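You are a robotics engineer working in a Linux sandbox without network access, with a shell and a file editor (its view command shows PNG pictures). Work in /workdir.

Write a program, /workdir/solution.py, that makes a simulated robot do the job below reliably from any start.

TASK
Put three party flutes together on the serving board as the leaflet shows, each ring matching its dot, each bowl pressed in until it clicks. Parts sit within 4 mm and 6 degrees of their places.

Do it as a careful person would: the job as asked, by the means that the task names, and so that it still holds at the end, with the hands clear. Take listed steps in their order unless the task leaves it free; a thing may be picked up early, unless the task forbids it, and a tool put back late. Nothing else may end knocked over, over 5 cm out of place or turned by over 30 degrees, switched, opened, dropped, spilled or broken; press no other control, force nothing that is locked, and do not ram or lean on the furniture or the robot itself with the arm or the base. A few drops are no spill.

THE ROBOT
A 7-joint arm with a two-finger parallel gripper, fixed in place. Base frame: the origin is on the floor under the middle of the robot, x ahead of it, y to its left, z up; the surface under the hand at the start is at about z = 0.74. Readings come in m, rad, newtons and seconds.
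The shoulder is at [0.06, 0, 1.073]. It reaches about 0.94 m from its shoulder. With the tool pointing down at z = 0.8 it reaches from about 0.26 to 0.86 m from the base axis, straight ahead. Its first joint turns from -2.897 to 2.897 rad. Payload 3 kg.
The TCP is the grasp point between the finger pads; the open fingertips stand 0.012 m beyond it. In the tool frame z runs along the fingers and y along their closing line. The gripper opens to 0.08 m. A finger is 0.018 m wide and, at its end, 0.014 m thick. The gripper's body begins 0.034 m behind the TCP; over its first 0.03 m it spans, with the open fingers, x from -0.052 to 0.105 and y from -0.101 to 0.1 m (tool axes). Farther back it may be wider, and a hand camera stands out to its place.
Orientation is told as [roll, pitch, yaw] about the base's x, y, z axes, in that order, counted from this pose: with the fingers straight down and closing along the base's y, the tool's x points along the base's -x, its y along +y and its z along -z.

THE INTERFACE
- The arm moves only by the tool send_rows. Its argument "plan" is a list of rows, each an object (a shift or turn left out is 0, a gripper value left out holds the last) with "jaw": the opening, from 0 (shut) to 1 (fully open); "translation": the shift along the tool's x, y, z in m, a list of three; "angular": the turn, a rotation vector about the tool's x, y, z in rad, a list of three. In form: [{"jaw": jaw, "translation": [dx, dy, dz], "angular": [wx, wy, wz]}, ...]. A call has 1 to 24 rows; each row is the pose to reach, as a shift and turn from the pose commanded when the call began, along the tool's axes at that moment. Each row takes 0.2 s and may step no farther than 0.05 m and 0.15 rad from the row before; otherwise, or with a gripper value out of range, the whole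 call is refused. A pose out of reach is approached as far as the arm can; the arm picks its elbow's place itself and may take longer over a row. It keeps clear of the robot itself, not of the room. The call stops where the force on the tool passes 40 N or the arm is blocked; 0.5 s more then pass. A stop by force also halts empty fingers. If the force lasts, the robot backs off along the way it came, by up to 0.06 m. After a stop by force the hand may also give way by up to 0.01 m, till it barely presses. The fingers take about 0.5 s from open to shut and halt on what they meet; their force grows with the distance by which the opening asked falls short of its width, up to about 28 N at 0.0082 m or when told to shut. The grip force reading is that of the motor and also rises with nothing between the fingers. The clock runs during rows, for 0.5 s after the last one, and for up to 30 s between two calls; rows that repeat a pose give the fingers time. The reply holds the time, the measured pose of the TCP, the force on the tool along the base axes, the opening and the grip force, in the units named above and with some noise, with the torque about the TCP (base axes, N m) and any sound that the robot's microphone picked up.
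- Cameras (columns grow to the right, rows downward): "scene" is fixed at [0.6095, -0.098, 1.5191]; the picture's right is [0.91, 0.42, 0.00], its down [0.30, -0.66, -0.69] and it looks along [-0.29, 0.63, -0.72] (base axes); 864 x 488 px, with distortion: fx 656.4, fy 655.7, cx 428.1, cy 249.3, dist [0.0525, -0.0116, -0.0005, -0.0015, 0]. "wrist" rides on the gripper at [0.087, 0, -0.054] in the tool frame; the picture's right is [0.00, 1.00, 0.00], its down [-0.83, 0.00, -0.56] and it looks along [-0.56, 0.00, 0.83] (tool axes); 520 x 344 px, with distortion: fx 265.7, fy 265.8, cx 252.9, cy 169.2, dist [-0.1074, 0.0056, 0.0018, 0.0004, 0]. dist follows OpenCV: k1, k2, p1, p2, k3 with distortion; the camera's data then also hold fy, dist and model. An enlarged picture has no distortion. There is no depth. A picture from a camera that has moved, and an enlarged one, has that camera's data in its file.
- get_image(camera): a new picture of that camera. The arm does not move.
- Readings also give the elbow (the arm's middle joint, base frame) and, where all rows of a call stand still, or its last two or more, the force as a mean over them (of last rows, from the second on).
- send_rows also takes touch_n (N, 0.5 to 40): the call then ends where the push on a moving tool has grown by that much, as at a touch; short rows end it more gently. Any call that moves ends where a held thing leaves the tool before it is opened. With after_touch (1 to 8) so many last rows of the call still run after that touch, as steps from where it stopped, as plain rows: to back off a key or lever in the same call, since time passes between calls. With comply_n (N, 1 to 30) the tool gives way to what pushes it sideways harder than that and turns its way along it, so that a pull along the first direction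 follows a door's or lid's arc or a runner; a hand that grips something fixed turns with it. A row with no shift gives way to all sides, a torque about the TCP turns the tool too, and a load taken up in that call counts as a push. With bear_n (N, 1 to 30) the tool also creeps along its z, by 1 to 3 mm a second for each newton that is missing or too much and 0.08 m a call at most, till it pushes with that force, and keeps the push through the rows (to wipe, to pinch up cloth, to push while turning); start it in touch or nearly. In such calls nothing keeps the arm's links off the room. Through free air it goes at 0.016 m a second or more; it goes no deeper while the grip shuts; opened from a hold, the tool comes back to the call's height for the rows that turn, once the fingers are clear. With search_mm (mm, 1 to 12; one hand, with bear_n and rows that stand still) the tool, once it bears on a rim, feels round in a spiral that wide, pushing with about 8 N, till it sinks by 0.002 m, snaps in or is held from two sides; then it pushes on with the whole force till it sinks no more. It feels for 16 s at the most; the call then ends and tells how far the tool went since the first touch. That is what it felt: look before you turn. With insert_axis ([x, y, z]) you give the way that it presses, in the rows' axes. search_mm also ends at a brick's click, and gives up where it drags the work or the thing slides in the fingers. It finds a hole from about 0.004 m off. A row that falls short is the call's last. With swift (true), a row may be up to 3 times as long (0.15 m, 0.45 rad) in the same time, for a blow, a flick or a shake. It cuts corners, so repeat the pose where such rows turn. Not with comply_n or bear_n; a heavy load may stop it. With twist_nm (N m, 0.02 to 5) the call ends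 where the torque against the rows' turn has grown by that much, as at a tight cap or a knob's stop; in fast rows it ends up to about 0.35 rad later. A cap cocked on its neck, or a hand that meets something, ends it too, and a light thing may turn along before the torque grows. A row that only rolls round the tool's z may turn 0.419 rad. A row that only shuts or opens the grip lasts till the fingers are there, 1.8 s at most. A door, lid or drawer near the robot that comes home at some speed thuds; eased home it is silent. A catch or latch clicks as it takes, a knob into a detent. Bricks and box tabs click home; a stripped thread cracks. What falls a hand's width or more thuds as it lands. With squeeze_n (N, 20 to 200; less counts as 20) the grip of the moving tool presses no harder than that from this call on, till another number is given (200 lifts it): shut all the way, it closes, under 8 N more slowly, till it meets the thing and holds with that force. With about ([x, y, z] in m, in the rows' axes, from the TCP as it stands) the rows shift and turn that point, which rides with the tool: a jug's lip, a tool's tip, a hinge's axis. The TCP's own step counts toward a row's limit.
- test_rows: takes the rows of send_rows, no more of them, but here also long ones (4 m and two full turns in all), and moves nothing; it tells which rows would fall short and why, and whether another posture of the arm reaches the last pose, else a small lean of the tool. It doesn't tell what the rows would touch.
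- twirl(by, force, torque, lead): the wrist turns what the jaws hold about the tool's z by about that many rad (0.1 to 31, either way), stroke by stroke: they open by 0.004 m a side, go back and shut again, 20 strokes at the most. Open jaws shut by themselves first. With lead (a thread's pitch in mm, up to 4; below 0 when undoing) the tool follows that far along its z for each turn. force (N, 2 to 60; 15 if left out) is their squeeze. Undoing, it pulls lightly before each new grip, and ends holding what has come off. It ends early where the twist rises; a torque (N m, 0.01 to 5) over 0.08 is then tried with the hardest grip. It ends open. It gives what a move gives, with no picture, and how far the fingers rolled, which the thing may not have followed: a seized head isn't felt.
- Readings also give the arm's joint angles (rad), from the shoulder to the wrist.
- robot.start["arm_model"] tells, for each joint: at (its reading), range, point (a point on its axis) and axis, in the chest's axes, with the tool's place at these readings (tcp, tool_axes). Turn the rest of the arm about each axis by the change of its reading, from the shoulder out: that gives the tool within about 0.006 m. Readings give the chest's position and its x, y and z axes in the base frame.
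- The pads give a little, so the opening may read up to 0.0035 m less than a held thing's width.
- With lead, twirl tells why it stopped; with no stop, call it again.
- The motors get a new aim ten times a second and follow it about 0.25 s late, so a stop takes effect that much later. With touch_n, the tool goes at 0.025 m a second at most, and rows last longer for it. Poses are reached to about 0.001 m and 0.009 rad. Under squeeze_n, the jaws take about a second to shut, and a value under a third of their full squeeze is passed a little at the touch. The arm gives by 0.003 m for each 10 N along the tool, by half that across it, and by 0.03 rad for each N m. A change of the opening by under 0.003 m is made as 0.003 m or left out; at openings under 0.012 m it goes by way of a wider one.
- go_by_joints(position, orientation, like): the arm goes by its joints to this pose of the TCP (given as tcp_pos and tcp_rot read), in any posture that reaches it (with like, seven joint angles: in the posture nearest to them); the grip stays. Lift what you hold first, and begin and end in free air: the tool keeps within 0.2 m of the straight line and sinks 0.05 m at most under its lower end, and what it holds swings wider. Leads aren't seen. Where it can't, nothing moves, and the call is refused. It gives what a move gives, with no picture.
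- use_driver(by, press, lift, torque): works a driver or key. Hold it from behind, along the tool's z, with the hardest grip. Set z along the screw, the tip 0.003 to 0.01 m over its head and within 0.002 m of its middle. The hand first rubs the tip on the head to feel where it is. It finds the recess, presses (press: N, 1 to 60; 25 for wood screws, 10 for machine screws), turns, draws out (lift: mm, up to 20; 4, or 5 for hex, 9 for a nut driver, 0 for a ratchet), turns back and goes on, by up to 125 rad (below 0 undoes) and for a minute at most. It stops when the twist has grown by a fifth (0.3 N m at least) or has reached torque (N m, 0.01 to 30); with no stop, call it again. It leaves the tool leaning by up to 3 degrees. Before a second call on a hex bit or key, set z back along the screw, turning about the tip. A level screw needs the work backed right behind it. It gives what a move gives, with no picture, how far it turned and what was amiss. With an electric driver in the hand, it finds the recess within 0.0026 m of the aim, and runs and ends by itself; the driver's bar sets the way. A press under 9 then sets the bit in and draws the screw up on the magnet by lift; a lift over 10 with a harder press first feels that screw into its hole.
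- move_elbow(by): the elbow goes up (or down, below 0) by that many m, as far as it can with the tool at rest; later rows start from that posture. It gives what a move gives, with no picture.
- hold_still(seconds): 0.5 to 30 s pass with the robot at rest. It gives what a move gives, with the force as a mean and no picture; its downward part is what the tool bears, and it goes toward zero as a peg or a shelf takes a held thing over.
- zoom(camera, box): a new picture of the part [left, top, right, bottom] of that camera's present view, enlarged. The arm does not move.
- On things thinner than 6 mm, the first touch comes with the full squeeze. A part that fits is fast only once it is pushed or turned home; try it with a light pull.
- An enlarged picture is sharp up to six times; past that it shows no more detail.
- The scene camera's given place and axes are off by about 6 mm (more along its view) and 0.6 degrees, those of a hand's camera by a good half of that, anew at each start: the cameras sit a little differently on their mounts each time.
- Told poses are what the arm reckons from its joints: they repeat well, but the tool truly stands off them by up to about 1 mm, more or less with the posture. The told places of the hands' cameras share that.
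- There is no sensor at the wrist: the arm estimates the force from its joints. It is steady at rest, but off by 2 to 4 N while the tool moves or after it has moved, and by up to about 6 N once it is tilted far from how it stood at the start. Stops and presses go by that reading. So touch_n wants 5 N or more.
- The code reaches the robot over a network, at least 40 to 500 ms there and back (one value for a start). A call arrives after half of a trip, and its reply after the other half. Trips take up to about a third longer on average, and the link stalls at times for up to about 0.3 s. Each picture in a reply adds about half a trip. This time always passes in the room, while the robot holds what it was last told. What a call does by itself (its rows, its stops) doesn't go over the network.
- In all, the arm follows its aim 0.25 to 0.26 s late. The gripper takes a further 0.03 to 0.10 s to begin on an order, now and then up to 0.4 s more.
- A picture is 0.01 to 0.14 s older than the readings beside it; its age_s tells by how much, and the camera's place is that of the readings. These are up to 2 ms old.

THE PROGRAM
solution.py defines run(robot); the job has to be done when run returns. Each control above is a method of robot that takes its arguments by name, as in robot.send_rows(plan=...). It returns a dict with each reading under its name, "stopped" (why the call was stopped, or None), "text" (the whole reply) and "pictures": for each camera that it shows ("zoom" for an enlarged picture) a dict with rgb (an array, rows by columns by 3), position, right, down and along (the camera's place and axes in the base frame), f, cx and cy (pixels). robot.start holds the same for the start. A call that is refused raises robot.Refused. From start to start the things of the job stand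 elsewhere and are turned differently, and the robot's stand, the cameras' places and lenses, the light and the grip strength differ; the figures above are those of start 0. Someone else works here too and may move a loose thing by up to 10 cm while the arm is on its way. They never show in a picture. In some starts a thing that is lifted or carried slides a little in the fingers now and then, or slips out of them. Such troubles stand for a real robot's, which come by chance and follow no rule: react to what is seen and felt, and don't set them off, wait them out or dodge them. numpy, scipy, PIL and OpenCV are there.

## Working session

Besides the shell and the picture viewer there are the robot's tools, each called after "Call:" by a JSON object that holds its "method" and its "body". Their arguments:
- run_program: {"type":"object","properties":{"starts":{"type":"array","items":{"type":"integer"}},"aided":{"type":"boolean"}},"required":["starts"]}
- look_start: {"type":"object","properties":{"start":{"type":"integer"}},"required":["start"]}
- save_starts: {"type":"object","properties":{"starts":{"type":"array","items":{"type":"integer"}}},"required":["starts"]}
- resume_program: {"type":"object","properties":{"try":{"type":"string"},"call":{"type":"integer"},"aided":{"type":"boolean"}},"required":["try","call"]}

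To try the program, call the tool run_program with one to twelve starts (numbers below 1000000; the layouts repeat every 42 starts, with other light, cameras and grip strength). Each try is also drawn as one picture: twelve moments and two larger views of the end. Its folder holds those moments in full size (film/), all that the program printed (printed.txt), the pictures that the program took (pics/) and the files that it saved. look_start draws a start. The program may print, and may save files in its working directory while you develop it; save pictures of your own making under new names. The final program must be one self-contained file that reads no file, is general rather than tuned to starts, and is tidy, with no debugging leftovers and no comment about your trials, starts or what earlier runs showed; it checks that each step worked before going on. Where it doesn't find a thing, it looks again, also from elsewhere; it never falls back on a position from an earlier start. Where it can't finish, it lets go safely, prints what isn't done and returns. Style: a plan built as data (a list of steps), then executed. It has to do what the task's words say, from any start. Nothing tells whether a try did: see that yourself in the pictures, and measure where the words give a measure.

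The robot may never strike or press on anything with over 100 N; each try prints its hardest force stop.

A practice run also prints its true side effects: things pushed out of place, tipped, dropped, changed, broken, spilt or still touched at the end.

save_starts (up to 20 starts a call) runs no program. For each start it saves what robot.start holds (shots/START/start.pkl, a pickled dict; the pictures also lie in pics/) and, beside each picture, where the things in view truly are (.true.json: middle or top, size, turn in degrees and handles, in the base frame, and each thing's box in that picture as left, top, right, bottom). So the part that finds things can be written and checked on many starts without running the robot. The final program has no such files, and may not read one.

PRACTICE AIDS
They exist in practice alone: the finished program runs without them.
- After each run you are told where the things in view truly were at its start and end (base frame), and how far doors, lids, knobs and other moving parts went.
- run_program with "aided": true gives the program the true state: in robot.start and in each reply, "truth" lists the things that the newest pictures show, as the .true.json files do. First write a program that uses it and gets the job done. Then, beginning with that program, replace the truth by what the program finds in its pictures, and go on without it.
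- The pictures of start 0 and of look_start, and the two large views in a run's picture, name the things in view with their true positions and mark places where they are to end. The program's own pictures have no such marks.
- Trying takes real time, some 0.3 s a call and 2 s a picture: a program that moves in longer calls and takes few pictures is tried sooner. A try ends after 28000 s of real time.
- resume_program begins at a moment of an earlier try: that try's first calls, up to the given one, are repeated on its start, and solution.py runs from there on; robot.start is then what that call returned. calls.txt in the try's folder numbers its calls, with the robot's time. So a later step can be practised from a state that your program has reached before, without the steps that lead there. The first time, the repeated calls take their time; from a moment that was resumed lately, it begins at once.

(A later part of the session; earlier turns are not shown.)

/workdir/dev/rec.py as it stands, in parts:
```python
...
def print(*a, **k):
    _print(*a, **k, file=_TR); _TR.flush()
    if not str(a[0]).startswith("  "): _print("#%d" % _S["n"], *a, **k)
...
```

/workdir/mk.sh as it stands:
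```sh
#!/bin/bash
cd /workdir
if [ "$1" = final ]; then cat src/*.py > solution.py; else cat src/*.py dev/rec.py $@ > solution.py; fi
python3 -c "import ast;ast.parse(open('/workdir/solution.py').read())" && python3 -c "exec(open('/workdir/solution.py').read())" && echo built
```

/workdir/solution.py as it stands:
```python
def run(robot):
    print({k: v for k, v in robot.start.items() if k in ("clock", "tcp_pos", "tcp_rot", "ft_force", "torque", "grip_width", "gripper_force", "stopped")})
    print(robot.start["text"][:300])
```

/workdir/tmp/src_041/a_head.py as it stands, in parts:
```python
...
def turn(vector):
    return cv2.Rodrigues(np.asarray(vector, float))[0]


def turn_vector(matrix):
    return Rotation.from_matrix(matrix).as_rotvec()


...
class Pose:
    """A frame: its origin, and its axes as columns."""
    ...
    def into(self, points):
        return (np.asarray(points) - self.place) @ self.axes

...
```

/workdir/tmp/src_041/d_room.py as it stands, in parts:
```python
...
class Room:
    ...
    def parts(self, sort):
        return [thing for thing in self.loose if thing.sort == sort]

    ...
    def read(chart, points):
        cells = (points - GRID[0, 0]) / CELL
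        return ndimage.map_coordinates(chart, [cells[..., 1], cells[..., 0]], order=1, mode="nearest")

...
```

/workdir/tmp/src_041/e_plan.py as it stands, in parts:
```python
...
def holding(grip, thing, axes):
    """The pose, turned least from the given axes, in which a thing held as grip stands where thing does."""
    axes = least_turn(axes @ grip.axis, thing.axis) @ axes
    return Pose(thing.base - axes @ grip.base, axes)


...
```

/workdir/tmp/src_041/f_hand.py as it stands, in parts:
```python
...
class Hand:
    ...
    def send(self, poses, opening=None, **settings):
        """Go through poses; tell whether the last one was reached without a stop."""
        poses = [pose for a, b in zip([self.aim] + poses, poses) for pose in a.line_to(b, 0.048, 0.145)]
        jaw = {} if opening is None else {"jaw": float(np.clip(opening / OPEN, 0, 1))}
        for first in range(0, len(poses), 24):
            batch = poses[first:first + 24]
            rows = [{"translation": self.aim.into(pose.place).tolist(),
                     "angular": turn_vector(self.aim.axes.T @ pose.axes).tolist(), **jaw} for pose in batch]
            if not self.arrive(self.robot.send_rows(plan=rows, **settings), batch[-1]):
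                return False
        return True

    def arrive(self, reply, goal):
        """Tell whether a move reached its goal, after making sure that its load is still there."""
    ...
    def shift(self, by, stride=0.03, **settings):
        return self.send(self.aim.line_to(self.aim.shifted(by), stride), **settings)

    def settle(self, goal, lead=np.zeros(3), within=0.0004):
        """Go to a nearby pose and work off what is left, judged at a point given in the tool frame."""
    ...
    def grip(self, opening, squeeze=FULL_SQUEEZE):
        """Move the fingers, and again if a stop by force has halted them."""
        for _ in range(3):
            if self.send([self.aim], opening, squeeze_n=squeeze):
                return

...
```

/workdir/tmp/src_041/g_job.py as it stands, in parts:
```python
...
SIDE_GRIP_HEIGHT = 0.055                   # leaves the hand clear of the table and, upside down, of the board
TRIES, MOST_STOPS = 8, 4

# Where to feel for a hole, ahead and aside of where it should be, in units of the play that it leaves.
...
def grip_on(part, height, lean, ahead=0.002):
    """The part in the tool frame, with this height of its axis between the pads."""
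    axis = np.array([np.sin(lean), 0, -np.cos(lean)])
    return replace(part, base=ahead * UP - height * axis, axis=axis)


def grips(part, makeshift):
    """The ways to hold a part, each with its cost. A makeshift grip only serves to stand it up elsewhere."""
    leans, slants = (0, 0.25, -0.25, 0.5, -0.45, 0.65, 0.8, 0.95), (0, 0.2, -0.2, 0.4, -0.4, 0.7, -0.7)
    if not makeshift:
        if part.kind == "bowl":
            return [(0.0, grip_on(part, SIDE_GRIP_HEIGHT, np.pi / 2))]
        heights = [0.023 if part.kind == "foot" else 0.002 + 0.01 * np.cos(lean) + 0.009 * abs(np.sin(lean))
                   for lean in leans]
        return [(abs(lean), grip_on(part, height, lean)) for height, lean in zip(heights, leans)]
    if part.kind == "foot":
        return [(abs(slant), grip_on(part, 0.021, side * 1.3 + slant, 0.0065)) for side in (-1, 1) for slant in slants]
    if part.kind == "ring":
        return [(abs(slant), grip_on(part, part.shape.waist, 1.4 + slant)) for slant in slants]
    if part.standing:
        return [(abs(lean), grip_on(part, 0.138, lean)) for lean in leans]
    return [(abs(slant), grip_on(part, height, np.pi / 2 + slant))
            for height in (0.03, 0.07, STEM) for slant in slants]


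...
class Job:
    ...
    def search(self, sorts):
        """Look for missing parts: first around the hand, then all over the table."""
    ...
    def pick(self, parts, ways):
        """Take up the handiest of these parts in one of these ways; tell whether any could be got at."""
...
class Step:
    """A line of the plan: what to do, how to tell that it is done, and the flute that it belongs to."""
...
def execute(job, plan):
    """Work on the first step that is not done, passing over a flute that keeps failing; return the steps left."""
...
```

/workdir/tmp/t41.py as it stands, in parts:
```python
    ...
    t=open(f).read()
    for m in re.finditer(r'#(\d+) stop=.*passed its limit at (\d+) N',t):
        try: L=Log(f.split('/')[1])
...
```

```bash
cd /workdir && ./mk.sh final; ls -d runs/03[678]*; for d in runs/03[678]*; do echo "== $d"; ls $d; wc -l $d/printed.txt; head -c 1500 $d/printed.txt; done; grep -l "passed its limit" runs/0[1-4]*/trace.txt | while read f; do echo $f; grep -A1 "passed its limit" $f | cut -c1-220; done | tail -70
```

```text
built
runs/036_start142
runs/037_start142
runs/038_start142
== runs/036_start142
calls.txt
film
film.png
printed.txt
solution.py
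24 runs/036_start142/printed.txt
stopped in row 1: the force on the tool passed its limit at 90 N (the readings are from after the stop); the commanded pose is now the measured one 0.016 0.9000000000000057
A [(None, 0.0158, 41.9, 1.0, [0.2, 0.0, 0.2])]
A [(None, 0.0155, 42.2, 0.9, [0.0, -0.2, 0.5])]
A [(None, 0.0152, 42.0, 1.0, [0.4, -0.2, 0.5])]
B [(None, 0.0155, 16.5, 2.6, [0.5, -0.2, 0.2])]
B [(None, 0.0155, 20.0, 2.2, [0.5, -0.1, 0.3])]
B [(None, 0.0155, 16.6, 2.5, [0.5, -0.4, 0.2])]
C [(None, 0.0215, 0.1, 1.5, [0.4, -0.2, 0.2]), (None, 0.0155, 20.6, 1.2, [0.6, -0.4, 0.2])]
C [(None, 0.0215, 0.0, 1.3, [0.5, -0.4, 0.1]), (None, 0.0155, 21.3, 1.2, [0.6, -0.1, 0.2])]
C [(None, 0.0215, 0.0, 1.4, [0.5, -0.3, 0.3]), (None, 0.0155, 21.1, 1.1, [0.7, -0.3, 0.3])]
clock: 104.9
tcp_pos: [0.474, 0.4397, 0.7657]
tcp_rot: [0.004, 0.003, -2.876]
ft_force: [0.7, -0.3, 0.3]
mean force: [0.52, -0.26, 0.27]
torque: [-0.03, 0.07, 0.08]
grip_width: 0.0155
gripper_force: 21.1
joint angles: [0.85, 0.665, -0.033, 1.979, 0.031, 0.496, -2.609]
elbow: [0.234, 0.194, 1.2709]
joints allow a turn about the tool's z of: [5.236, -1.571]
chest position: [-0.0001, -0.0, 1.073]
chest axes: [[1.0, 0.0, 0.0], [0.0, 1.0, 0.0], [0.0, 0.0, 1.0]]
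stops so far: 1, the hardest at 90 N
== runs/037_start142
calls.txt
film
film.png
printed.txt
solution.py
2 runs/037_start142/printed.txt
B+ [(70, 20, ['54'], 0.0158)] [41.2 42. ] [0.4735, 0.4393, 0.7646]
A [(9, 100, ['40'], 0.0215), (10, 100, ['40'], 0.016), (62, 100, ['44'], 0.016), (86, 100, ['40'], 0.0155), (102, 100, ['40'], 0.016)] [ 7.1 41.9] [0.4743, 0.4406, 0.7647]
== runs/038_start142
calls.txt
film
film.png
printed.txt
solution.py
3 runs/038_start142/printed.txt
B [(82, 0, 20, ['40'], 0.0155), (96, 0, 20, ['40'], 0.016), (123, 0, 20, ['47'], 0.0155)] [[11.2, 0.0152], [16.8, 0.0158], [20.6, 0.016]] [0.4731, 0.439, 0.7647]
F [(80, 0, 100, ['40'], 0.016), (136, 0, 100, ['40'], 0.016), (206, 0.0145, 20, ['40'], 0.0155)] [[0.0, 0.0155], [0.2, 0.016], [17.4, 0.017]] [0.4731, 0.439, 0.7647]
G [(63, 0.0145, 20, ['40'], 0.0155)] [[4.1, 0.0152], [16.8, 0.0158], [20.9, 0.016]] [0.4731, 0.439, 0.7647]
runs/016_start33/trace.txt
      #1696 stop=stopped in row 6: the force on the tool passed its limit at 62 N (the readings are from after the stop); the commanded pose is now the measured one heard=None F=[-0.8, 0.8, 5.5]
   #1691-1697 t=3241 pick([1 bowl], [10 bowl]) RAISED
--
      #1702 stop=stopped in row 6: the force on the tool passed its limit at 66 N (the readings are from after the stop); the commanded pose is now the measured one heard=None F=[0.5, 1.8, 5.0]
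   #1697-1703 t=3250 pick([1 bowl], [10 bowl]) RAISED
--
      #1708 stop=stopped in row 6: the force on the tool passed its limit at 50 N (the readings are from after the stop); the commanded pose is now the measured one heard=None F=[-1.5, 1.2, 6.2]
   #1703-1709 t=3259 pick([1 bowl], [10 bowl]) RAISED
--
      #1714 stop=stopped in row 6: the force on the tool passed its limit at 47 N (the readings are from after the stop); the commanded pose is now the measured one heard=None F=[0.1, 1.8, 5.9]
   #1709-1715 t=3267 pick([1 bowl], [10 bowl]) RAISED
--
      #1720 stop=stopped in row 6: the force on the tool passed its limit at 66 N (the readings are from after the stop); the commanded pose is now the measured one heard=None F=[-0.8, -0.2, 5.8]
   #1715-1721 t=3276 pick([1 bowl], [10 bowl]) RAISED
--
      #1726 stop=stopped in row 5: the force on the tool passed its limit at 43 N (the readings are from after the stop); the commanded pose is now the measured one heard=None F=[-1.1, 0.9, 5.2]
   #1721-1727 t=3285 pick([1 bowl], [10 bowl]) RAISED
--
      #1732 stop=stopped in row 6: the force on the tool passed its limit at 48 N (the readings are from after the stop); the commanded pose is now the measured one heard=None F=[-1.5, 0.3, 3.3]
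   #1727-1733 t=3293 pick([1 bowl], [10 bowl]) RAISED
--
      #1738 stop=stopped in row 6: the force on the tool passed its limit at 49 N (the readings are from after the stop); the commanded pose is now the measured one heard=None F=[0.3, -0.2, 5.4]
   #1733-1739 t=3302 pick([1 bowl], [10 bowl]) RAISED
--
      #1744 stop=stopped in row 6: the force on the tool passed its limit at 50 N (the readings are from after the stop); the commanded pose is now the measured one heard=None F=[-1.1, 1.2, 3.6]
   #1739-1745 t=3311 pick([1 bowl], [10 bowl]) RAISED
--
      #1750 stop=stopped in row 5: the force on the tool passed its limit at 40 N (the readings are from after the stop); the commanded pose is now the measured one heard=None F=[1.5, 0.1, 3.1]
   #1745-1751 t=3319 pick([1 bowl], [10 bowl]) RAISED
--
      #1756 stop=stopped in row 6: the force on the tool passed its limit at 61 N (the readings are from after the stop); the commanded pose is now the measured one heard=None F=[-1.2, 1.0, 5.3]
   #1751-1757 t=3328 pick([1 bowl], [10 bowl]) RAISED
--
      #1762 stop=stopped in row 6: the force on the tool passed its limit at 58 N (the readings are from after the stop); the commanded pose is now the measured one heard=None F=[0.4, 1.6, 5.5]
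   #1757-1763 t=3337 pick([1 bowl], [10 bowl]) RAISED
--
      #1768 stop=stopped in row 6: the force on the tool passed its limit at 54 N (the readings are from after the stop); the commanded pose is now the measured one heard=None F=[-0.6, 1.1, 5.8]
   #1763-1769 t=3346 pick([1 bowl], [10 bowl]) RAISED
--
      #1774 stop=stopped in row 6: the force on the tool passed its limit at 50 N (the readings are from after the stop); the commanded pose is now the measured one heard=None F=[0.2, 2.2, 5.2]
   #1769-1775 t=3354 pick([1 bowl], [10 bowl]) RAISED
--
      #1780 stop=stopped in row 5: the force on the tool passed its limit at 40 N (the readings are from after the stop); the commanded pose is now the measured one heard=None F=[-0.2, -0.1, 1.4]
   #1775-1781 t=3362 pick([1 bowl], [10 bowl]) RAISED
--
      #1786 stop=stopped in row 6: the force on the tool passed its limit at 63 N (the readings are from after the stop); the commanded pose is now the measured one heard=None F=[0.0, 1.7, 2.6]
   #1781-1787 t=3372 pick([1 bowl], [10 bowl]) RAISED
runs/017_start56/trace.txt
      #320 stop=stopped in row 1: the force on the tool passed its limit at 40 N (the readings are from after the stop); the commanded pose is now the measured one heard=snap F=[3.6, -5.2, 1.5]
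   #316-321 t=456 cpu=0.0 press(('bowl', 'red'), 0.0039) -> 14.4000 [ 3.9 -4.2  0.6]
runs/020_start67/trace.txt
      #59 stop=stopped in row 1: the force on the tool passed its limit at 40 N (the readings are from after the stop); the commanded pose is now the measured one heard=None F=[0.2, -2.2, 1.6]
   #49-59 t=90 cpu=1.7 pick([2 foot], [7 foot]) -> True w=0.0154 q=[ 0.68  0.46 -0.03  2.4   0.05  0.28 -1.74]
runs/025_start108/trace.txt
      #42 stop=stopped in row 1: the force on the tool passed its limit at 40 N (the readings are from after the stop); the commanded pose is now the measured one heard=None F=[-0.4, 0.9, 2.4]
   #33-42 t=78 cpu=2.4 pick([3 foot], [7 foot]) -> True w=0.0156 q=[ 0.45  0.48 -0.2   2.39  0.31  0.29 -2.38]
runs/028_start120/trace.txt
      #366 stop=stopped in row 2: the force on the tool passed its limit at 40 N (the readings are from after the stop); the commanded pose is now the measured one heard=None F=[-1.0, 0.2, -0.7]
   #365-366 t=561 cpu=0.0 lower(bowl/pink@[0.065  0.59   0.7637]^[ 1. -0.  0.], 0.0120) -> 0.0064 [-1.   0.2 -0.7]
runs/030_start26/trace.txt
      #81 stop=stopped in row 1: the force on the tool passed its limit at 40 N (the readings are from after the stop); the commanded pose is now the measured one heard=None F=[0.0, -1.5, 0.1]
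   #73-81 t=153 cpu=1.9 pick([2 foot], [7 foot]) -> True w=0.0160 q=[ 1.67  0.65 -0.12  2.03  0.17  0.47  0.63]
--
      #143 stop=stopped in row 1: the force on the tool passed its limit at 46 N (the readings are from after the stop); the commanded pose is now the measured one heard=None F=[-0.5, -1.4, 1.5]
   #134-143 t=272 cpu=1.3 pick([1 foot], [7 foot]) -> True w=0.0160 q=[ 1.11  0.55  0.24  2.25 -0.34  0.38 -0.46]
runs/035_start142/trace.txt
      #43 stop=stopped in row 1: the force on the tool passed its limit at 90 N (the readings are from after the stop); the commanded pose is now the measured one heard=None F=[-0.7, 0.0, 1.9]
   #34-44 t=79 cpu=2.2 pick([3 foot], [7 foot]) -> True w=0.0160 q=[ 0.85  0.67 -0.03  1.97  0.03  0.51 -2.61]
```

```bash
cd /workdir && cat > dev/spike.py <<'E'


import re
def run(robot):
    job = Job(robot)
    execute(job, [Step("survey", job.survey, lambda: job.board_known)])
    hand, room = job.hand, job.room
    for _ in range(4):
        try:
            feet = sorted(room.parts(("foot", "gold")), key=lambda t: abs(np.linalg.norm(t.base[:2]) - 0.6))[:1]
            if job.pick(feet, [(0, grip_on(feet[0], 0.023, 0))]): break
        except Setback as e:
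            pass
    if not hand.held:
        print("no foot"); return
    foot, axes0 = replace(hand.load, axis=UP), hand.pose.axes
    hand.held = None
    hand.grip(0.024)
    dice = np.random.default_rng(1)
    variants = [(0.023, 0), (0.0205, 0), (0.027, 0), (0.031, 0), (0.023, 0.25), (0.028, 0.25)]
    res = {v: [0, []] for v in variants}
    for rnd in range(3):
        for v in variants:
            g = grip_on(foot, *v)
            hand.grip(0.024)
            try: hand.settle(holding(g, foot, axes0), within=0.0007)
            except Setback: continue
            base, yaw = hand.aim, 0.0
            for call in range(4):
                rows, pose = [], hand.aim
                def row(p, jaw): return {"translation": hand.aim.into(p.place).tolist(), "angular": turn_vector(hand.aim.axes.T @ p.axes).tolist(), "jaw": jaw}
                for c in range(6):
                    rows.append(row(pose, 0.28))
                    yaw = float(np.clip(yaw + dice.uniform(-0.1, 0.1), -0.3, 0.3))
                    R = turn(yaw * UP)
                    pose = Pose(foot.base + R @ (base.place - foot.base) + dice.uniform(-0.0004, 0.0004) * base.axes[:, 1], R @ base.axes)
                    rows += [row(pose, 0.28), row(pose, 0.0), row(pose, 0.0)]
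                r = robot.send_rows(plan=rows, squeeze_n=100)
                hand.arrive(r, pose)
                if r["stopped"]:
                    m = re.search(r"row (\d+)", r["stopped"]); f = re.search(r"at (\d+) N", r["stopped"])
                    res[v][0] += (int(m.group(1)) + 1) // 4 if m else 6
                    res[v][1].append(int(f.group(1)) if f else 0)
                    hand.grip(0.024); hand.send([base]); yaw = 0.0
                else:
                    res[v][0] += 6
    hand.grip(0.04); hand.shift(0.1 * UP)
    print("RES", list(res.values()))
E
cat src/*.py dev/spike.py > solution.py && python3 -c "exec(open('solution.py').read())" && echo ok
```

```text
ok
```

Call:
{"method": "run_program", "body": {"starts": [142,183,26,108,67,177,178,180,181,185]}}

```text
start 142: the program ran to its end; ended at 665 s after 161 calls; force stops 0; side effects: none; picture: runs/049_start142/film.png
truly, at the start (base frame, m): serving board middle [0.58, 0.131, 0.749], turned 101.0 degrees; flute foot middle [0.473, 0.44, 0.756], turned -171.0 degrees; red marker ring middle [0.506, 0.314, 0.745], turned -173.0 degrees; flute foot middle [0.687, 0.455, 0.756], turned -112.0 degrees; teal marker ring middle [0.725, 0.237, 0.745], turned 110.0 degrees; flute foot middle [0.615, 0.343, 0.756], turned 40.0 degrees; purple marker ring middle [0.613, -0.059, 0.745], turned 50.0 degrees; flute bowl middle [0.429, 0.028, 0.816], turned -69.0 degrees; flute bowl middle [0.511, -0.104, 0.816], turned -69.0 degrees; flute bowl middle [0.69, -0.085, 0.816], turned -61.0 degrees; e-shaped letter middle [0.64, -0.374, 0.794], turned -90.0 degrees; s-shaped letter middle [0.64, -0.45, 0.794], turned 90.0 degrees; r-shaped letter middle [0.64, -0.526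, 0.795], turned -90.0 degrees
truly, at the end (base frame, m): serving board middle [0.58, 0.131, 0.749], turned 101.0 degrees; flute foot middle [0.47, 0.439, 0.756], turned 144.0 degrees; red marker ring middle [0.506, 0.314, 0.745], turned -173.0 degrees; flute foot middle [0.687, 0.455, 0.756], turned -112.0 degrees; teal marker ring middle [0.725, 0.237, 0.745], turned 110.0 degrees; flute foot middle [0.615, 0.343, 0.756], turned 40.0 degrees; purple marker ring middle [0.613, -0.059, 0.745], turned 50.0 degrees; flute bowl middle [0.511, -0.104, 0.816], turned -69.0 degrees; flute bowl middle [0.69, -0.085, 0.816], turned -61.0 degrees
RES [[72, []], [72, []], [72, []], [72, []], [72, []], [72, []]]

start 183: the program ran to its end; ended at 699 s after 179 calls; force stops 3, the hardest at 64 N; side effects: none; picture: runs/049_start183/film.png
truly, at the start (base frame, m): 
truly, at the end (base frame, m): 
RES [[60, [40, 64, 40]], [72, []], [72, []], [72, []], [72, []], [72, []]]

start 26: the program ran to its end; ended at 671 s after 163 calls; force stops 1, the hardest at 40 N; side effects: none; picture: runs/049_start26/film.png
truly, at the start (base frame, m): serving board middle [0.331, 0.387, 0.749], turned -77.0 degrees; flute foot middle [0.202, 0.61, 0.756], turned 75.0 degrees; red marker ring middle [0.598, 0.538, 0.745], turned -39.0 degrees; flute foot middle [0.372, 0.629, 0.756], turned -119.0 degrees; teal marker ring middle [0.497, 0.488, 0.745], turned -91.0 degrees; flute foot middle [0.244, 0.718, 0.756], turned -166.0 degrees; purple marker ring middle [0.539, 0.447, 0.745], turned -73.0 degrees; flute bowl middle [0.511, 0.3, 0.816], turned -69.0 degrees; flute bowl middle [0.65, 0.27, 0.816], turned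 -37.0 degrees; flute bowl middle [0.642, 0.383, 0.816], turned -50.0 degrees
truly, at the end (base frame, m): serving board middle [0.331, 0.387, 0.749], turned -77.0 degrees; flute foot middle [0.203, 0.61, 0.756], turned 47.0 degrees; red marker ring middle [0.598, 0.538, 0.745], turned -39.0 degrees; flute foot middle [0.372, 0.629, 0.756], turned -119.0 degrees; teal marker ring middle [0.497, 0.488, 0.745], turned -91.0 degrees; flute foot middle [0.244, 0.718, 0.756], turned -166.0 degrees; purple marker ring middle [0.539, 0.447, 0.745], turned -73.0 degrees; flute bowl middle [0.511, 0.3, 0.816], turned -69.0 degrees; flute bowl middle [0.65, 0.27, 0.816], turned -37.0 degrees; flute bowl middle [0.642, 0.383, 0.816], turned -50.0 degrees
RES [[72, [40]], [72, []], [72, []], [72, []], [72, []], [72, []]]

start 108: the program ran to its end; ended at 664 s after 179 calls; force stops 3, the hardest at 40 N; side effects: none; picture: runs/049_start108/film.png
truly, at the start (base frame, m): 
truly, at the end (base frame, m): 
RES [[72, []], [72, []], [72, []], [72, []], [66, [40, 40, 40]], [72, []]]

start 67: the program ran to its end; ended at 672 s after 172 calls; force stops 0; side effects: none; picture: runs/049_start67/film.png
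truly, at the start (base frame, m): 
truly, at the end (base frame, m): 
RES [[72, []], [72, []], [72, []], [72, []], [72, []], [72, []]]

start 177: the program ran to its end; ended at 698 s after 167 calls; force stops 3, the hardest at 83 N; side effects: none; picture: runs/049_start177/film.png
truly, at the start (base frame, m): 
truly, at the end (base frame, m): 
RES [[65, [76, 83, 76]], [72, []], [72, []], [72, []], [72, []], [72, []]]

start 178: the program ran to its end; ended at 702 s after 161 calls; force stops 0; side effects: none; picture: runs/049_start178/film.png
truly, at the start (base frame, m): 
truly, at the end (base frame, m): 
RES [[72, []], [72, []], [72, []], [72, []], [72, []], [72, []]]

start 180: the program ran to its end; ended at 734 s after 180 calls; force stops 2, the hardest at 82 N; side effects: none; picture: runs/049_start180/film.png
truly, at the start (base frame, m): 
truly, at the end (base frame, m): 
RES [[67, [78, 82]], [72, []], [72, []], [72, []], [72, []], [72, []]]

start 181: the program ran to its end; ended at 675 s after 172 calls; force stops 1, the hardest at 40 N; side effects: none; picture: runs/049_start181/film.png
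truly, at the start (base frame, m): 
truly, at the end (base frame, m): 
RES [[67, [40]], [72, []], [72, []], [72, []], [72, []], [72, []]]

start 185: the program ran to its end; ended at 670 s after 177 calls; force stops 7, the hardest at 64 N; side effects: none; picture: runs/049_start185/film.png
truly, at the start (base frame, m): 
truly, at the end (base frame, m): 
RES [[68, [58, 48, 40, 64]], [72, []], [72, []], [72, []], [62, [40, 40, 41]], [72, []]]
```

```bash
cd /workdir && python3 - <<'E'
p='src/g_job.py'; s=open(p).read()
old='''        heights = [0.023 if part.kind == "foot" else 0.002 + 0.01 * np.cos(lean) + 0.009 * abs(np.sin(lean))
'''
new='''        heights = [NECK_GRIP_HEIGHT if part.kind == "foot" else 0.002 + 0.01 * np.cos(lean) + 0.009 * abs(np.sin(lean))
'''
assert s.count(old)==1; s=s.replace(old,new)
old='TRIES, MOST_STOPS = 8, 4\n'
new='NECK_GRIP_HEIGHT = 0.027                   # keeps the upper edges of the pads above the top of a foot\n'+old
assert s.count(old)==1; s=s.replace(old,new)
open(p,'w').write(s)
E
./mk.sh final; rm -f trace.txt; awk 'length>120{print FILENAME": "FNR}' solution.py; diff tmp/final_041.py solution.py
```

```text
built
1296a1297
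> NECK_GRIP_HEIGHT = 0.027                   # keeps the upper edges of the pads above the top of a foot
1317c1318
<         heights = [0.023 if part.kind == "foot" else 0.002 + 0.01 * np.cos(lean) + 0.009 * abs(np.sin(lean))
---
>         heights = [NECK_GRIP_HEIGHT if part.kind == "foot" else 0.002 + 0.01 * np.cos(lean) + 0.009 * abs(np.sin(lean))
```

Call:
{"method": "run_program", "body": {"starts": [187,188,189,190,191,192,193,194,195,196,197,198]}}

```text
start 187: the program ran to its end; ended at 483 s after 331 calls; force stops 0; side effects: none; picture: runs/050_start187/film.png
truly, at the start (base frame, m): serving board middle [0.311, 0.474, 0.749], turned -152.0 degrees; flute foot middle [0.214, 0.601, 0.756], turned 147.0 degrees; red marker ring middle [0.386, 0.331, 0.745], turned 102.0 degrees; flute foot middle [0.32, 0.76, 0.756], turned -31.0 degrees; teal marker ring middle [0.499, 0.436, 0.745], turned -84.0 degrees; flute foot middle [0.167, 0.729, 0.756], turned -141.0 degrees; purple marker ring middle [0.63, 0.471, 0.745], turned 11.0 degrees; flute bowl middle [0.457, 0.365, 0.816], turned -32.0 degrees; flute bowl middle [0.518, 0.262, 0.816], turned -68.0 degrees; flute bowl middle [0.545, 0.525, 0.816], turned -68.0 degrees; flute leaflet middle [0.57, 0.757, 0.873], turned -45.0 degrees
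truly, at the end (base frame, m): serving board middle [0.311, 0.474, 0.749], turned -152.0 degrees; flute foot middle [0.394, 0.505, 0.768], turned 82.0 degrees; red marker ring middle [0.394, 0.504, 0.765], turned 108.0 degrees; flute foot middle [0.238, 0.423, 0.768], turned 84.0 degrees; teal marker ring middle [0.315, 0.465, 0.765], turned -1.0 degrees; flute foot middle [0.315, 0.464, 0.768], turned -141.0 degrees; purple marker ring middle [0.238, 0.423, 0.765], turned 64.0 degrees; flute bowl middle [0.394, 0.505, 0.848], turned 160.0 degrees; flute bowl middle [0.315, 0.464, 0.848], turned -104.0 degrees; flute bowl middle [0.238, 0.423, 0.848], turned -75.0 degrees; flute leaflet middle [0.57, 0.757, 0.873], turned -45.0 degrees
The three flutes are put together.

start 188: the program ran to its end; ended at 472 s after 302 calls; force stops 0; side effects: none; picture: runs/050_start188/film.png
truly, at the start (base frame, m): 
truly, at the end (base frame, m): serving board middle [0.398, 0.561, 0.749], turned -46.0 degrees; flute foot middle [0.467, 0.506, 0.768], turned 59.0 degrees; red marker ring middle [0.344, 0.632, 0.765], turned -21.0 degrees; flute foot middle [0.406, 0.568, 0.768], turned -138.0 degrees; teal marker ring middle [0.405, 0.569, 0.765], turned -24.0 degrees; flute foot middle [0.345, 0.631, 0.768], turned 44.0 degrees; purple marker ring middle [0.467, 0.506, 0.765], turned 179.0 degrees; flute bowl middle [0.467, 0.506, 0.848], turned 170.0 degrees; flute bowl middle [0.345, 0.631, 0.848], turned 163.0 degrees; flute bowl middle [0.406, 0.568, 0.848], turned -176.0 degrees; flute leaflet middle [0.682, 0.776, 0.873], turned -49.0 degrees
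The three flutes are put together.

start 189: the program ran to its end; ended at 531 s after 372 calls; force stops 0; side effects: none; picture: runs/050_start189/film.png
truly, at the start (base frame, m): 
truly, at the end (base frame, m): serving board middle [0.398, 0.062, 0.749], turned 21.0 degrees; flute foot middle [0.313, 0.041, 0.768], turned -83.0 degrees; red marker ring middle [0.313, 0.041, 0.765], turned -8.0 degrees; flute foot middle [0.395, 0.072, 0.768], turned 6.0 degrees; teal marker ring middle [0.395, 0.072, 0.765], turned -145.0 degrees; flute foot middle [0.477, 0.103, 0.768], turned -58.0 degrees; purple marker ring middle [0.477, 0.103, 0.765], turned -110.0 degrees; flute bowl middle [0.395, 0.072, 0.848], turned 143.0 degrees; flute bowl middle [0.313, 0.041, 0.848], turned -143.0 degrees; flute bowl middle [0.477, 0.103, 0.848], turned 126.0 degrees
put the bowl at the teal dot: a part had to be put elsewhere first
put the bowl at the red dot: a part had to be put elsewhere first
The three flutes are put together.

start 190: the program ran to its end; ended at 520 s after 306 calls; force stops 0; side effects: none; picture: runs/050_start190/film.png
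truly, at the start (base frame, m): serving board middle [0.266, 0.472, 0.749], turned -135.0 degrees; flute foot middle [0.155, 0.794, 0.756], turned 58.0 degrees; red marker ring middle [0.434, 0.673, 0.745], turned 99.0 degrees; flute foot middle [0.213, 0.642, 0.756], turned -34.0 degrees; teal marker ring middle [0.169, 0.521, 0.745], turned -135.0 degrees; flute foot middle [0.321, 0.677, 0.756], turned 21.0 degrees; purple marker ring middle [0.128, 0.479, 0.745], turned 62.0 degrees; flute bowl middle [0.484, 0.501, 0.816], turned -33.0 degrees; flute bowl middle [0.539, 0.309, 0.816], turned -65.0 degrees; flute bowl middle [0.578, 0.423, 0.816], turned -60.0 degrees
truly, at the end (base frame, m): serving board middle [0.266, 0.472, 0.749], turned -135.0 degrees; flute foot middle [0.212, 0.403, 0.768], turned -108.0 degrees; red marker ring middle [0.336, 0.527, 0.765], turned 76.0 degrees; flute foot middle [0.273, 0.466, 0.768], turned -57.0 degrees; teal marker ring middle [0.273, 0.467, 0.765], turned -172.0 degrees; flute foot middle [0.335, 0.528, 0.768], turned -16.0 degrees; purple marker ring middle [0.212, 0.403, 0.765], turned 24.0 degrees; flute bowl middle [0.212, 0.403, 0.848], turned -103.0 degrees; flute bowl middle [0.335, 0.528, 0.848], turned -93.0 degrees; flute bowl middle [0.273, 0.466, 0.848], turned -97.0 degrees
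put the foot at the red dot: the foot is not as it was seen
The three flutes are put together.

start 191: the program ran to its end; ended at 461 s after 325 calls; force stops 0; side effects: none; picture: runs/050_start191/film.png
truly, at the start (base frame, m): serving board middle [0.4, 0.477, 0.749], turned -45.0 degrees; flute foot middle [0.234, 0.389, 0.756], turned 82.0 degrees; red marker ring middle [0.422, 0.608, 0.745], turned -140.0 degrees; flute foot middle [0.162, 0.544, 0.756], turned 125.0 degrees; teal marker ring middle [0.428, 0.708, 0.745], turned 28.0 degrees; flute foot middle [0.338, 0.73, 0.756], turned -172.0 degrees; purple marker ring middle [0.55, 0.534, 0.745], turned 9.0 degrees; flute bowl middle [0.374, 0.308, 0.816], turned -69.0 degrees; flute bowl middle [0.546, 0.272, 0.816], turned -54.0 degrees; flute bowl middle [0.592, 0.42, 0.816], turned -39.0 degrees
truly, at the end (base frame, m): serving board middle [0.4, 0.477, 0.749], turned -45.0 degrees; flute foot middle [0.47, 0.422, 0.768], turned 29.0 degrees; red marker ring middle [0.343, 0.547, 0.765], turned -172.0 degrees; flute foot middle [0.344, 0.547, 0.768], turned 92.0 degrees; teal marker ring middle [0.408, 0.483, 0.765], turned 163.0 degrees; flute foot middle [0.408, 0.484, 0.768], turned 165.0 degrees; purple marker ring middle [0.47, 0.422, 0.765], turned 68.0 degrees; flute bowl middle [0.408, 0.484, 0.848], turned 144.0 degrees; flute bowl middle [0.344, 0.547, 0.848], turned -166.0 degrees; flute bowl middle [0.47, 0.422, 0.848], turned -97.0 degrees; flute leaflet middle [0.684, 0.695, 0.873], turned -40.0 degrees
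put the ring at the red dot: the ring is not as it was seen
The three flutes are put together.

start 192: the program ran to its end; ended at 434 s after 307 calls; force stops 0; side effects: none; picture: runs/050_start192/film.png
truly, at the start (base frame, m): 
truly, at the end (base frame, m): serving board middle [0.384, -0.044, 0.749], turned 179.0 degrees; flute foot middle [0.297, -0.052, 0.768], turned 137.0 degrees; red marker ring middle [0.473, -0.055, 0.765], turned -101.0 degrees; flute foot middle [0.473, -0.056, 0.768], turned -4.0 degrees; teal marker ring middle [0.385, -0.054, 0.765], turned 60.0 degrees; flute foot middle [0.385, -0.054, 0.768], turned -33.0 degrees; purple marker ring middle [0.297, -0.051, 0.765], turned 3.0 degrees; flute bowl middle [0.473, -0.056, 0.848], turned -167.0 degrees; flute bowl middle [0.385, -0.054, 0.848], turned -157.0 degrees; flute bowl middle [0.297, -0.052, 0.848], turned -173.0 degrees
The three flutes are put together.

start 193: the program ran to its end; ended at 521 s after 316 calls; force stops 0; side effects: none; picture: runs/050_start193/film.png
truly, at the start (base frame, m): 
truly, at the end (base frame, m): serving board middle [0.523, 0.063, 0.749], turned -96.0 degrees; flute foot middle [0.534, 0.062, 0.768], turned -102.0 degrees; red marker ring middle [0.543, 0.149, 0.765], turned 91.0 degrees; flute foot middle [0.525, -0.025, 0.768], turned 161.0 degrees; teal marker ring middle [0.533, 0.062, 0.765], turned 89.0 degrees; flute foot middle [0.543, 0.149, 0.768], turned -112.0 degrees; purple marker ring middle [0.525, -0.025, 0.765], turned -91.0 degrees; flute bowl middle [0.543, 0.149, 0.848], turned 161.0 degrees; flute bowl middle [0.525, -0.025, 0.848], turned 178.0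 degrees; flute bowl middle [0.534, 0.062, 0.848], turned 172.0 degrees; flute leaflet middle [0.865, 0.002, 0.873], turned -85.0 degrees
put the foot at the red dot: the foot is not as it was seen
The three flutes are put together.

start 194: the program ran to its end; ended at 559 s after 312 calls; force stops 0; side effects: none; picture: runs/050_start194/film.png
truly, at the start (base frame, m): serving board middle [0.331, 0.388, 0.749], turned -77.0 degrees; flute foot middle [0.202, 0.61, 0.756], turned 75.0 degrees; red marker ring middle [0.598, 0.538, 0.745], turned -39.0 degrees; flute foot middle [0.372, 0.629, 0.756], turned -118.0 degrees; teal marker ring middle [0.497, 0.488, 0.745], turned -91.0 degrees; flute foot middle [0.244, 0.718, 0.756], turned -166.0 degrees; purple marker ring middle [0.538, 0.448, 0.745], turned -73.0 degrees; flute bowl middle [0.511, 0.3, 0.816], turned -69.0 degrees; flute bowl middle [0.65, 0.27, 0.816], turned -37.0 degrees; flute bowl middle [0.642, 0.384, 0.816], turned -50.0 degrees
truly, at the end (base frame, m): serving board middle [0.331, 0.388, 0.749], turned -77.0 degrees; flute foot middle [0.32, 0.476, 0.768], turned 60.0 degrees; red marker ring middle [0.32, 0.476, 0.765], turned -1.0 degrees; flute foot middle [0.342, 0.389, 0.768], turned 166.0 degrees; teal marker ring middle [0.341, 0.389, 0.765], turned -98.0 degrees; flute foot middle [0.361, 0.304, 0.768], turned 165.0 degrees; purple marker ring middle [0.361, 0.305, 0.765], turned -50.0 degrees; flute bowl middle [0.342, 0.389, 0.848], turned -29.0 degrees; flute bowl middle [0.32, 0.476, 0.848], turned 150.0 degrees; flute bowl middle [0.361, 0.304, 0.848], turned -97.0 degrees
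The three flutes are put together.

start 195: the program ran to its end; ended at 416 s after 307 calls; force stops 0; side effects: none; picture: runs/050_start195/film.png
truly, at the start (base frame, m): serving board middle [0.381, 0.521, 0.749], turned -46.0 degrees; flute foot middle [0.269, 0.453, 0.756], turned 134.0 degrees; red marker ring middle [0.753, 0.326, 0.745], turned -45.0 degrees; flute foot middle [0.235, 0.806, 0.756], turned 45.0 degrees; teal marker ring middle [0.135, 0.518, 0.745], turned -117.0 degrees; flute foot middle [0.444, 0.622, 0.756], turned -10.0 degrees; purple marker ring middle [0.378, 0.663, 0.745], turned -52.0 degrees; flute bowl middle [0.367, 0.358, 0.816], turned -18.0 degrees; flute bowl middle [0.5, 0.319, 0.816], turned -48.0 degrees; flute bowl middle [0.564, 0.366, 0.816], turned -71.0 degrees
truly, at the end (base frame, m): serving board middle [0.381, 0.521, 0.749], turned -46.0 degrees; flute foot middle [0.328, 0.591, 0.768], turned 119.0 degrees; red marker ring middle [0.328, 0.592, 0.765], turned 0.0 degrees; flute foot middle [0.45, 0.465, 0.768], turned -90.0 degrees; teal marker ring middle [0.39, 0.528, 0.765], turned -124.0 degrees; flute foot middle [0.39, 0.527, 0.768], turned 51.0 degrees; purple marker ring middle [0.45, 0.465, 0.765], turned -119.0 degrees; flute bowl middle [0.328, 0.591, 0.848], turned 114.0 degrees; flute bowl middle [0.39, 0.527, 0.848], turned -147.0 degrees; flute bowl middle [0.45, 0.465, 0.848], turned -94.0 degrees; flute leaflet middle [0.672, 0.676, 0.873], turned -31.0 degrees
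put the foot at the teal dot: the foot is not as it was seen
The three flutes are put together.

start 196: the program ran to its end; ended at 479 s after 316 calls; force stops 0; side effects: none; picture: runs/050_start196/film.png
truly, at the start (base frame, m): serving board middle [0.56, 0.026, 0.749], turned 169.0 degrees; flute foot middle [0.382, 0.332, 0.756], turned -28.0 degrees; red marker ring middle [0.723, 0.157, 0.745], turned 71.0 degrees; flute foot middle [0.547, 0.241, 0.756], turned 129.0 degrees; teal marker ring middle [0.661, 0.167, 0.745], turned -1.0 degrees; flute foot middle [0.415, 0.211, 0.756], turned 159.0 degrees; purple marker ring middle [0.47, 0.317, 0.745], turned 145.0 degrees; flute bowl middle [0.413, -0.128, 0.816], turned -61.0 degrees; flute bowl middle [0.505, -0.224, 0.816], turned -93.0 degrees; flute bowl middle [0.641, -0.1, 0.816], turned -87.0 degrees
truly, at the end (base frame, m): serving board middle [0.56, 0.026, 0.749], turned 169.0 degrees; flute foot middle [0.557, 0.016, 0.768], turned -21.0 degrees; red marker ring middle [0.643, 0.0, 0.765], turned 18.0 degrees; flute foot middle [0.644, 0.0, 0.768], turned 77.0 degrees; teal marker ring middle [0.557, 0.015, 0.765], turned -9.0 degrees; flute foot middle [0.471, 0.033, 0.768], turned 95.0 degrees; purple marker ring middle [0.471, 0.033, 0.765], turned 138.0 degrees; flute bowl middle [0.557, 0.016, 0.848], turned 179.0 degrees; flute bowl middle [0.644, 0.0, 0.848], turned 100.0 degrees; flute bowl middle [0.471, 0.033, 0.848], turned -161.0 degrees; flute leaflet middle [0.865, 0.151, 0.873], turned -91.0 degrees
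The three flutes are put together.

start 197: the program ran to its end; ended at 519 s after 292 calls; force stops 0; side effects: none; picture: runs/050_start197/film.png
truly, at the start (base frame, m): 
truly, at the end (base frame, m): serving board middle [0.49, -0.073, 0.749], turned 19.0 degrees; flute foot middle [0.571, -0.035, 0.768], turned 175.0 degrees; red marker ring middle [0.404, -0.092, 0.765], turned 53.0 degrees; flute foot middle [0.404, -0.091, 0.768], turned 95.0 degrees; teal marker ring middle [0.487, -0.064, 0.765], turned 117.0 degrees; flute foot middle [0.486, -0.064, 0.768], turned 51.0 degrees; purple marker ring middle [0.57, -0.035, 0.765], turned 154.0 degrees; flute bowl middle [0.571, -0.035, 0.848], turned -169.0 degrees; flute bowl middle [0.486, -0.064, 0.848], turned 165.0 degrees; flute bowl middle [0.404, -0.091, 0.848], turned -179.0 degrees
The three flutes are put together.

start 198: the program ran to its end; ended at 477 s after 323 calls; force stops 0; side effects: none; picture: runs/050_start198/film.png
truly, at the start (base frame, m): serving board middle [0.456, 0.055, 0.749], turned 115.0 degrees; flute foot middle [0.536, 0.348, 0.756], turned -120.0 degrees; red marker ring middle [0.654, -0.003, 0.745], turned -87.0 degrees; flute foot middle [0.687, 0.344, 0.756], turned 98.0 degrees; teal marker ring middle [0.546, -0.21, 0.745], turned -66.0 degrees; flute foot middle [0.701, 0.219, 0.756], turned 76.0 degrees; purple marker ring middle [0.713, -0.126, 0.745], turned 77.0 degrees; flute bowl middle [0.648, -0.061, 0.816], turned -84.0 degrees; flute bowl middle [0.569, -0.289, 0.816], turned -56.0 degrees; flute bowl middle [0.731, -0.066, 0.816], turned -94.0 degrees
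truly, at the end (base frame, m): serving board middle [0.456, 0.055, 0.749], turned 115.0 degrees; flute foot middle [0.483, -0.029, 0.768], turned -179.0 degrees; red marker ring middle [0.484, -0.029, 0.765], turned 138.0 degrees; flute foot middle [0.41, 0.132, 0.768], turned 46.0 degrees; teal marker ring middle [0.448, 0.05, 0.765], turned -34.0 degrees; flute foot middle [0.448, 0.05, 0.768], turned 48.0 degrees; purple marker ring middle [0.41, 0.131, 0.765], turned 160.0 degrees; flute bowl middle [0.448, 0.05, 0.848], turned 49.0 degrees; flute bowl middle [0.483, -0.029, 0.848], turned 153.0 degrees; flute bowl middle [0.41, 0.132, 0.848], turned 79.0 degrees
put the foot at the red dot: the foot is not as it was seen
The three flutes are put together.
```

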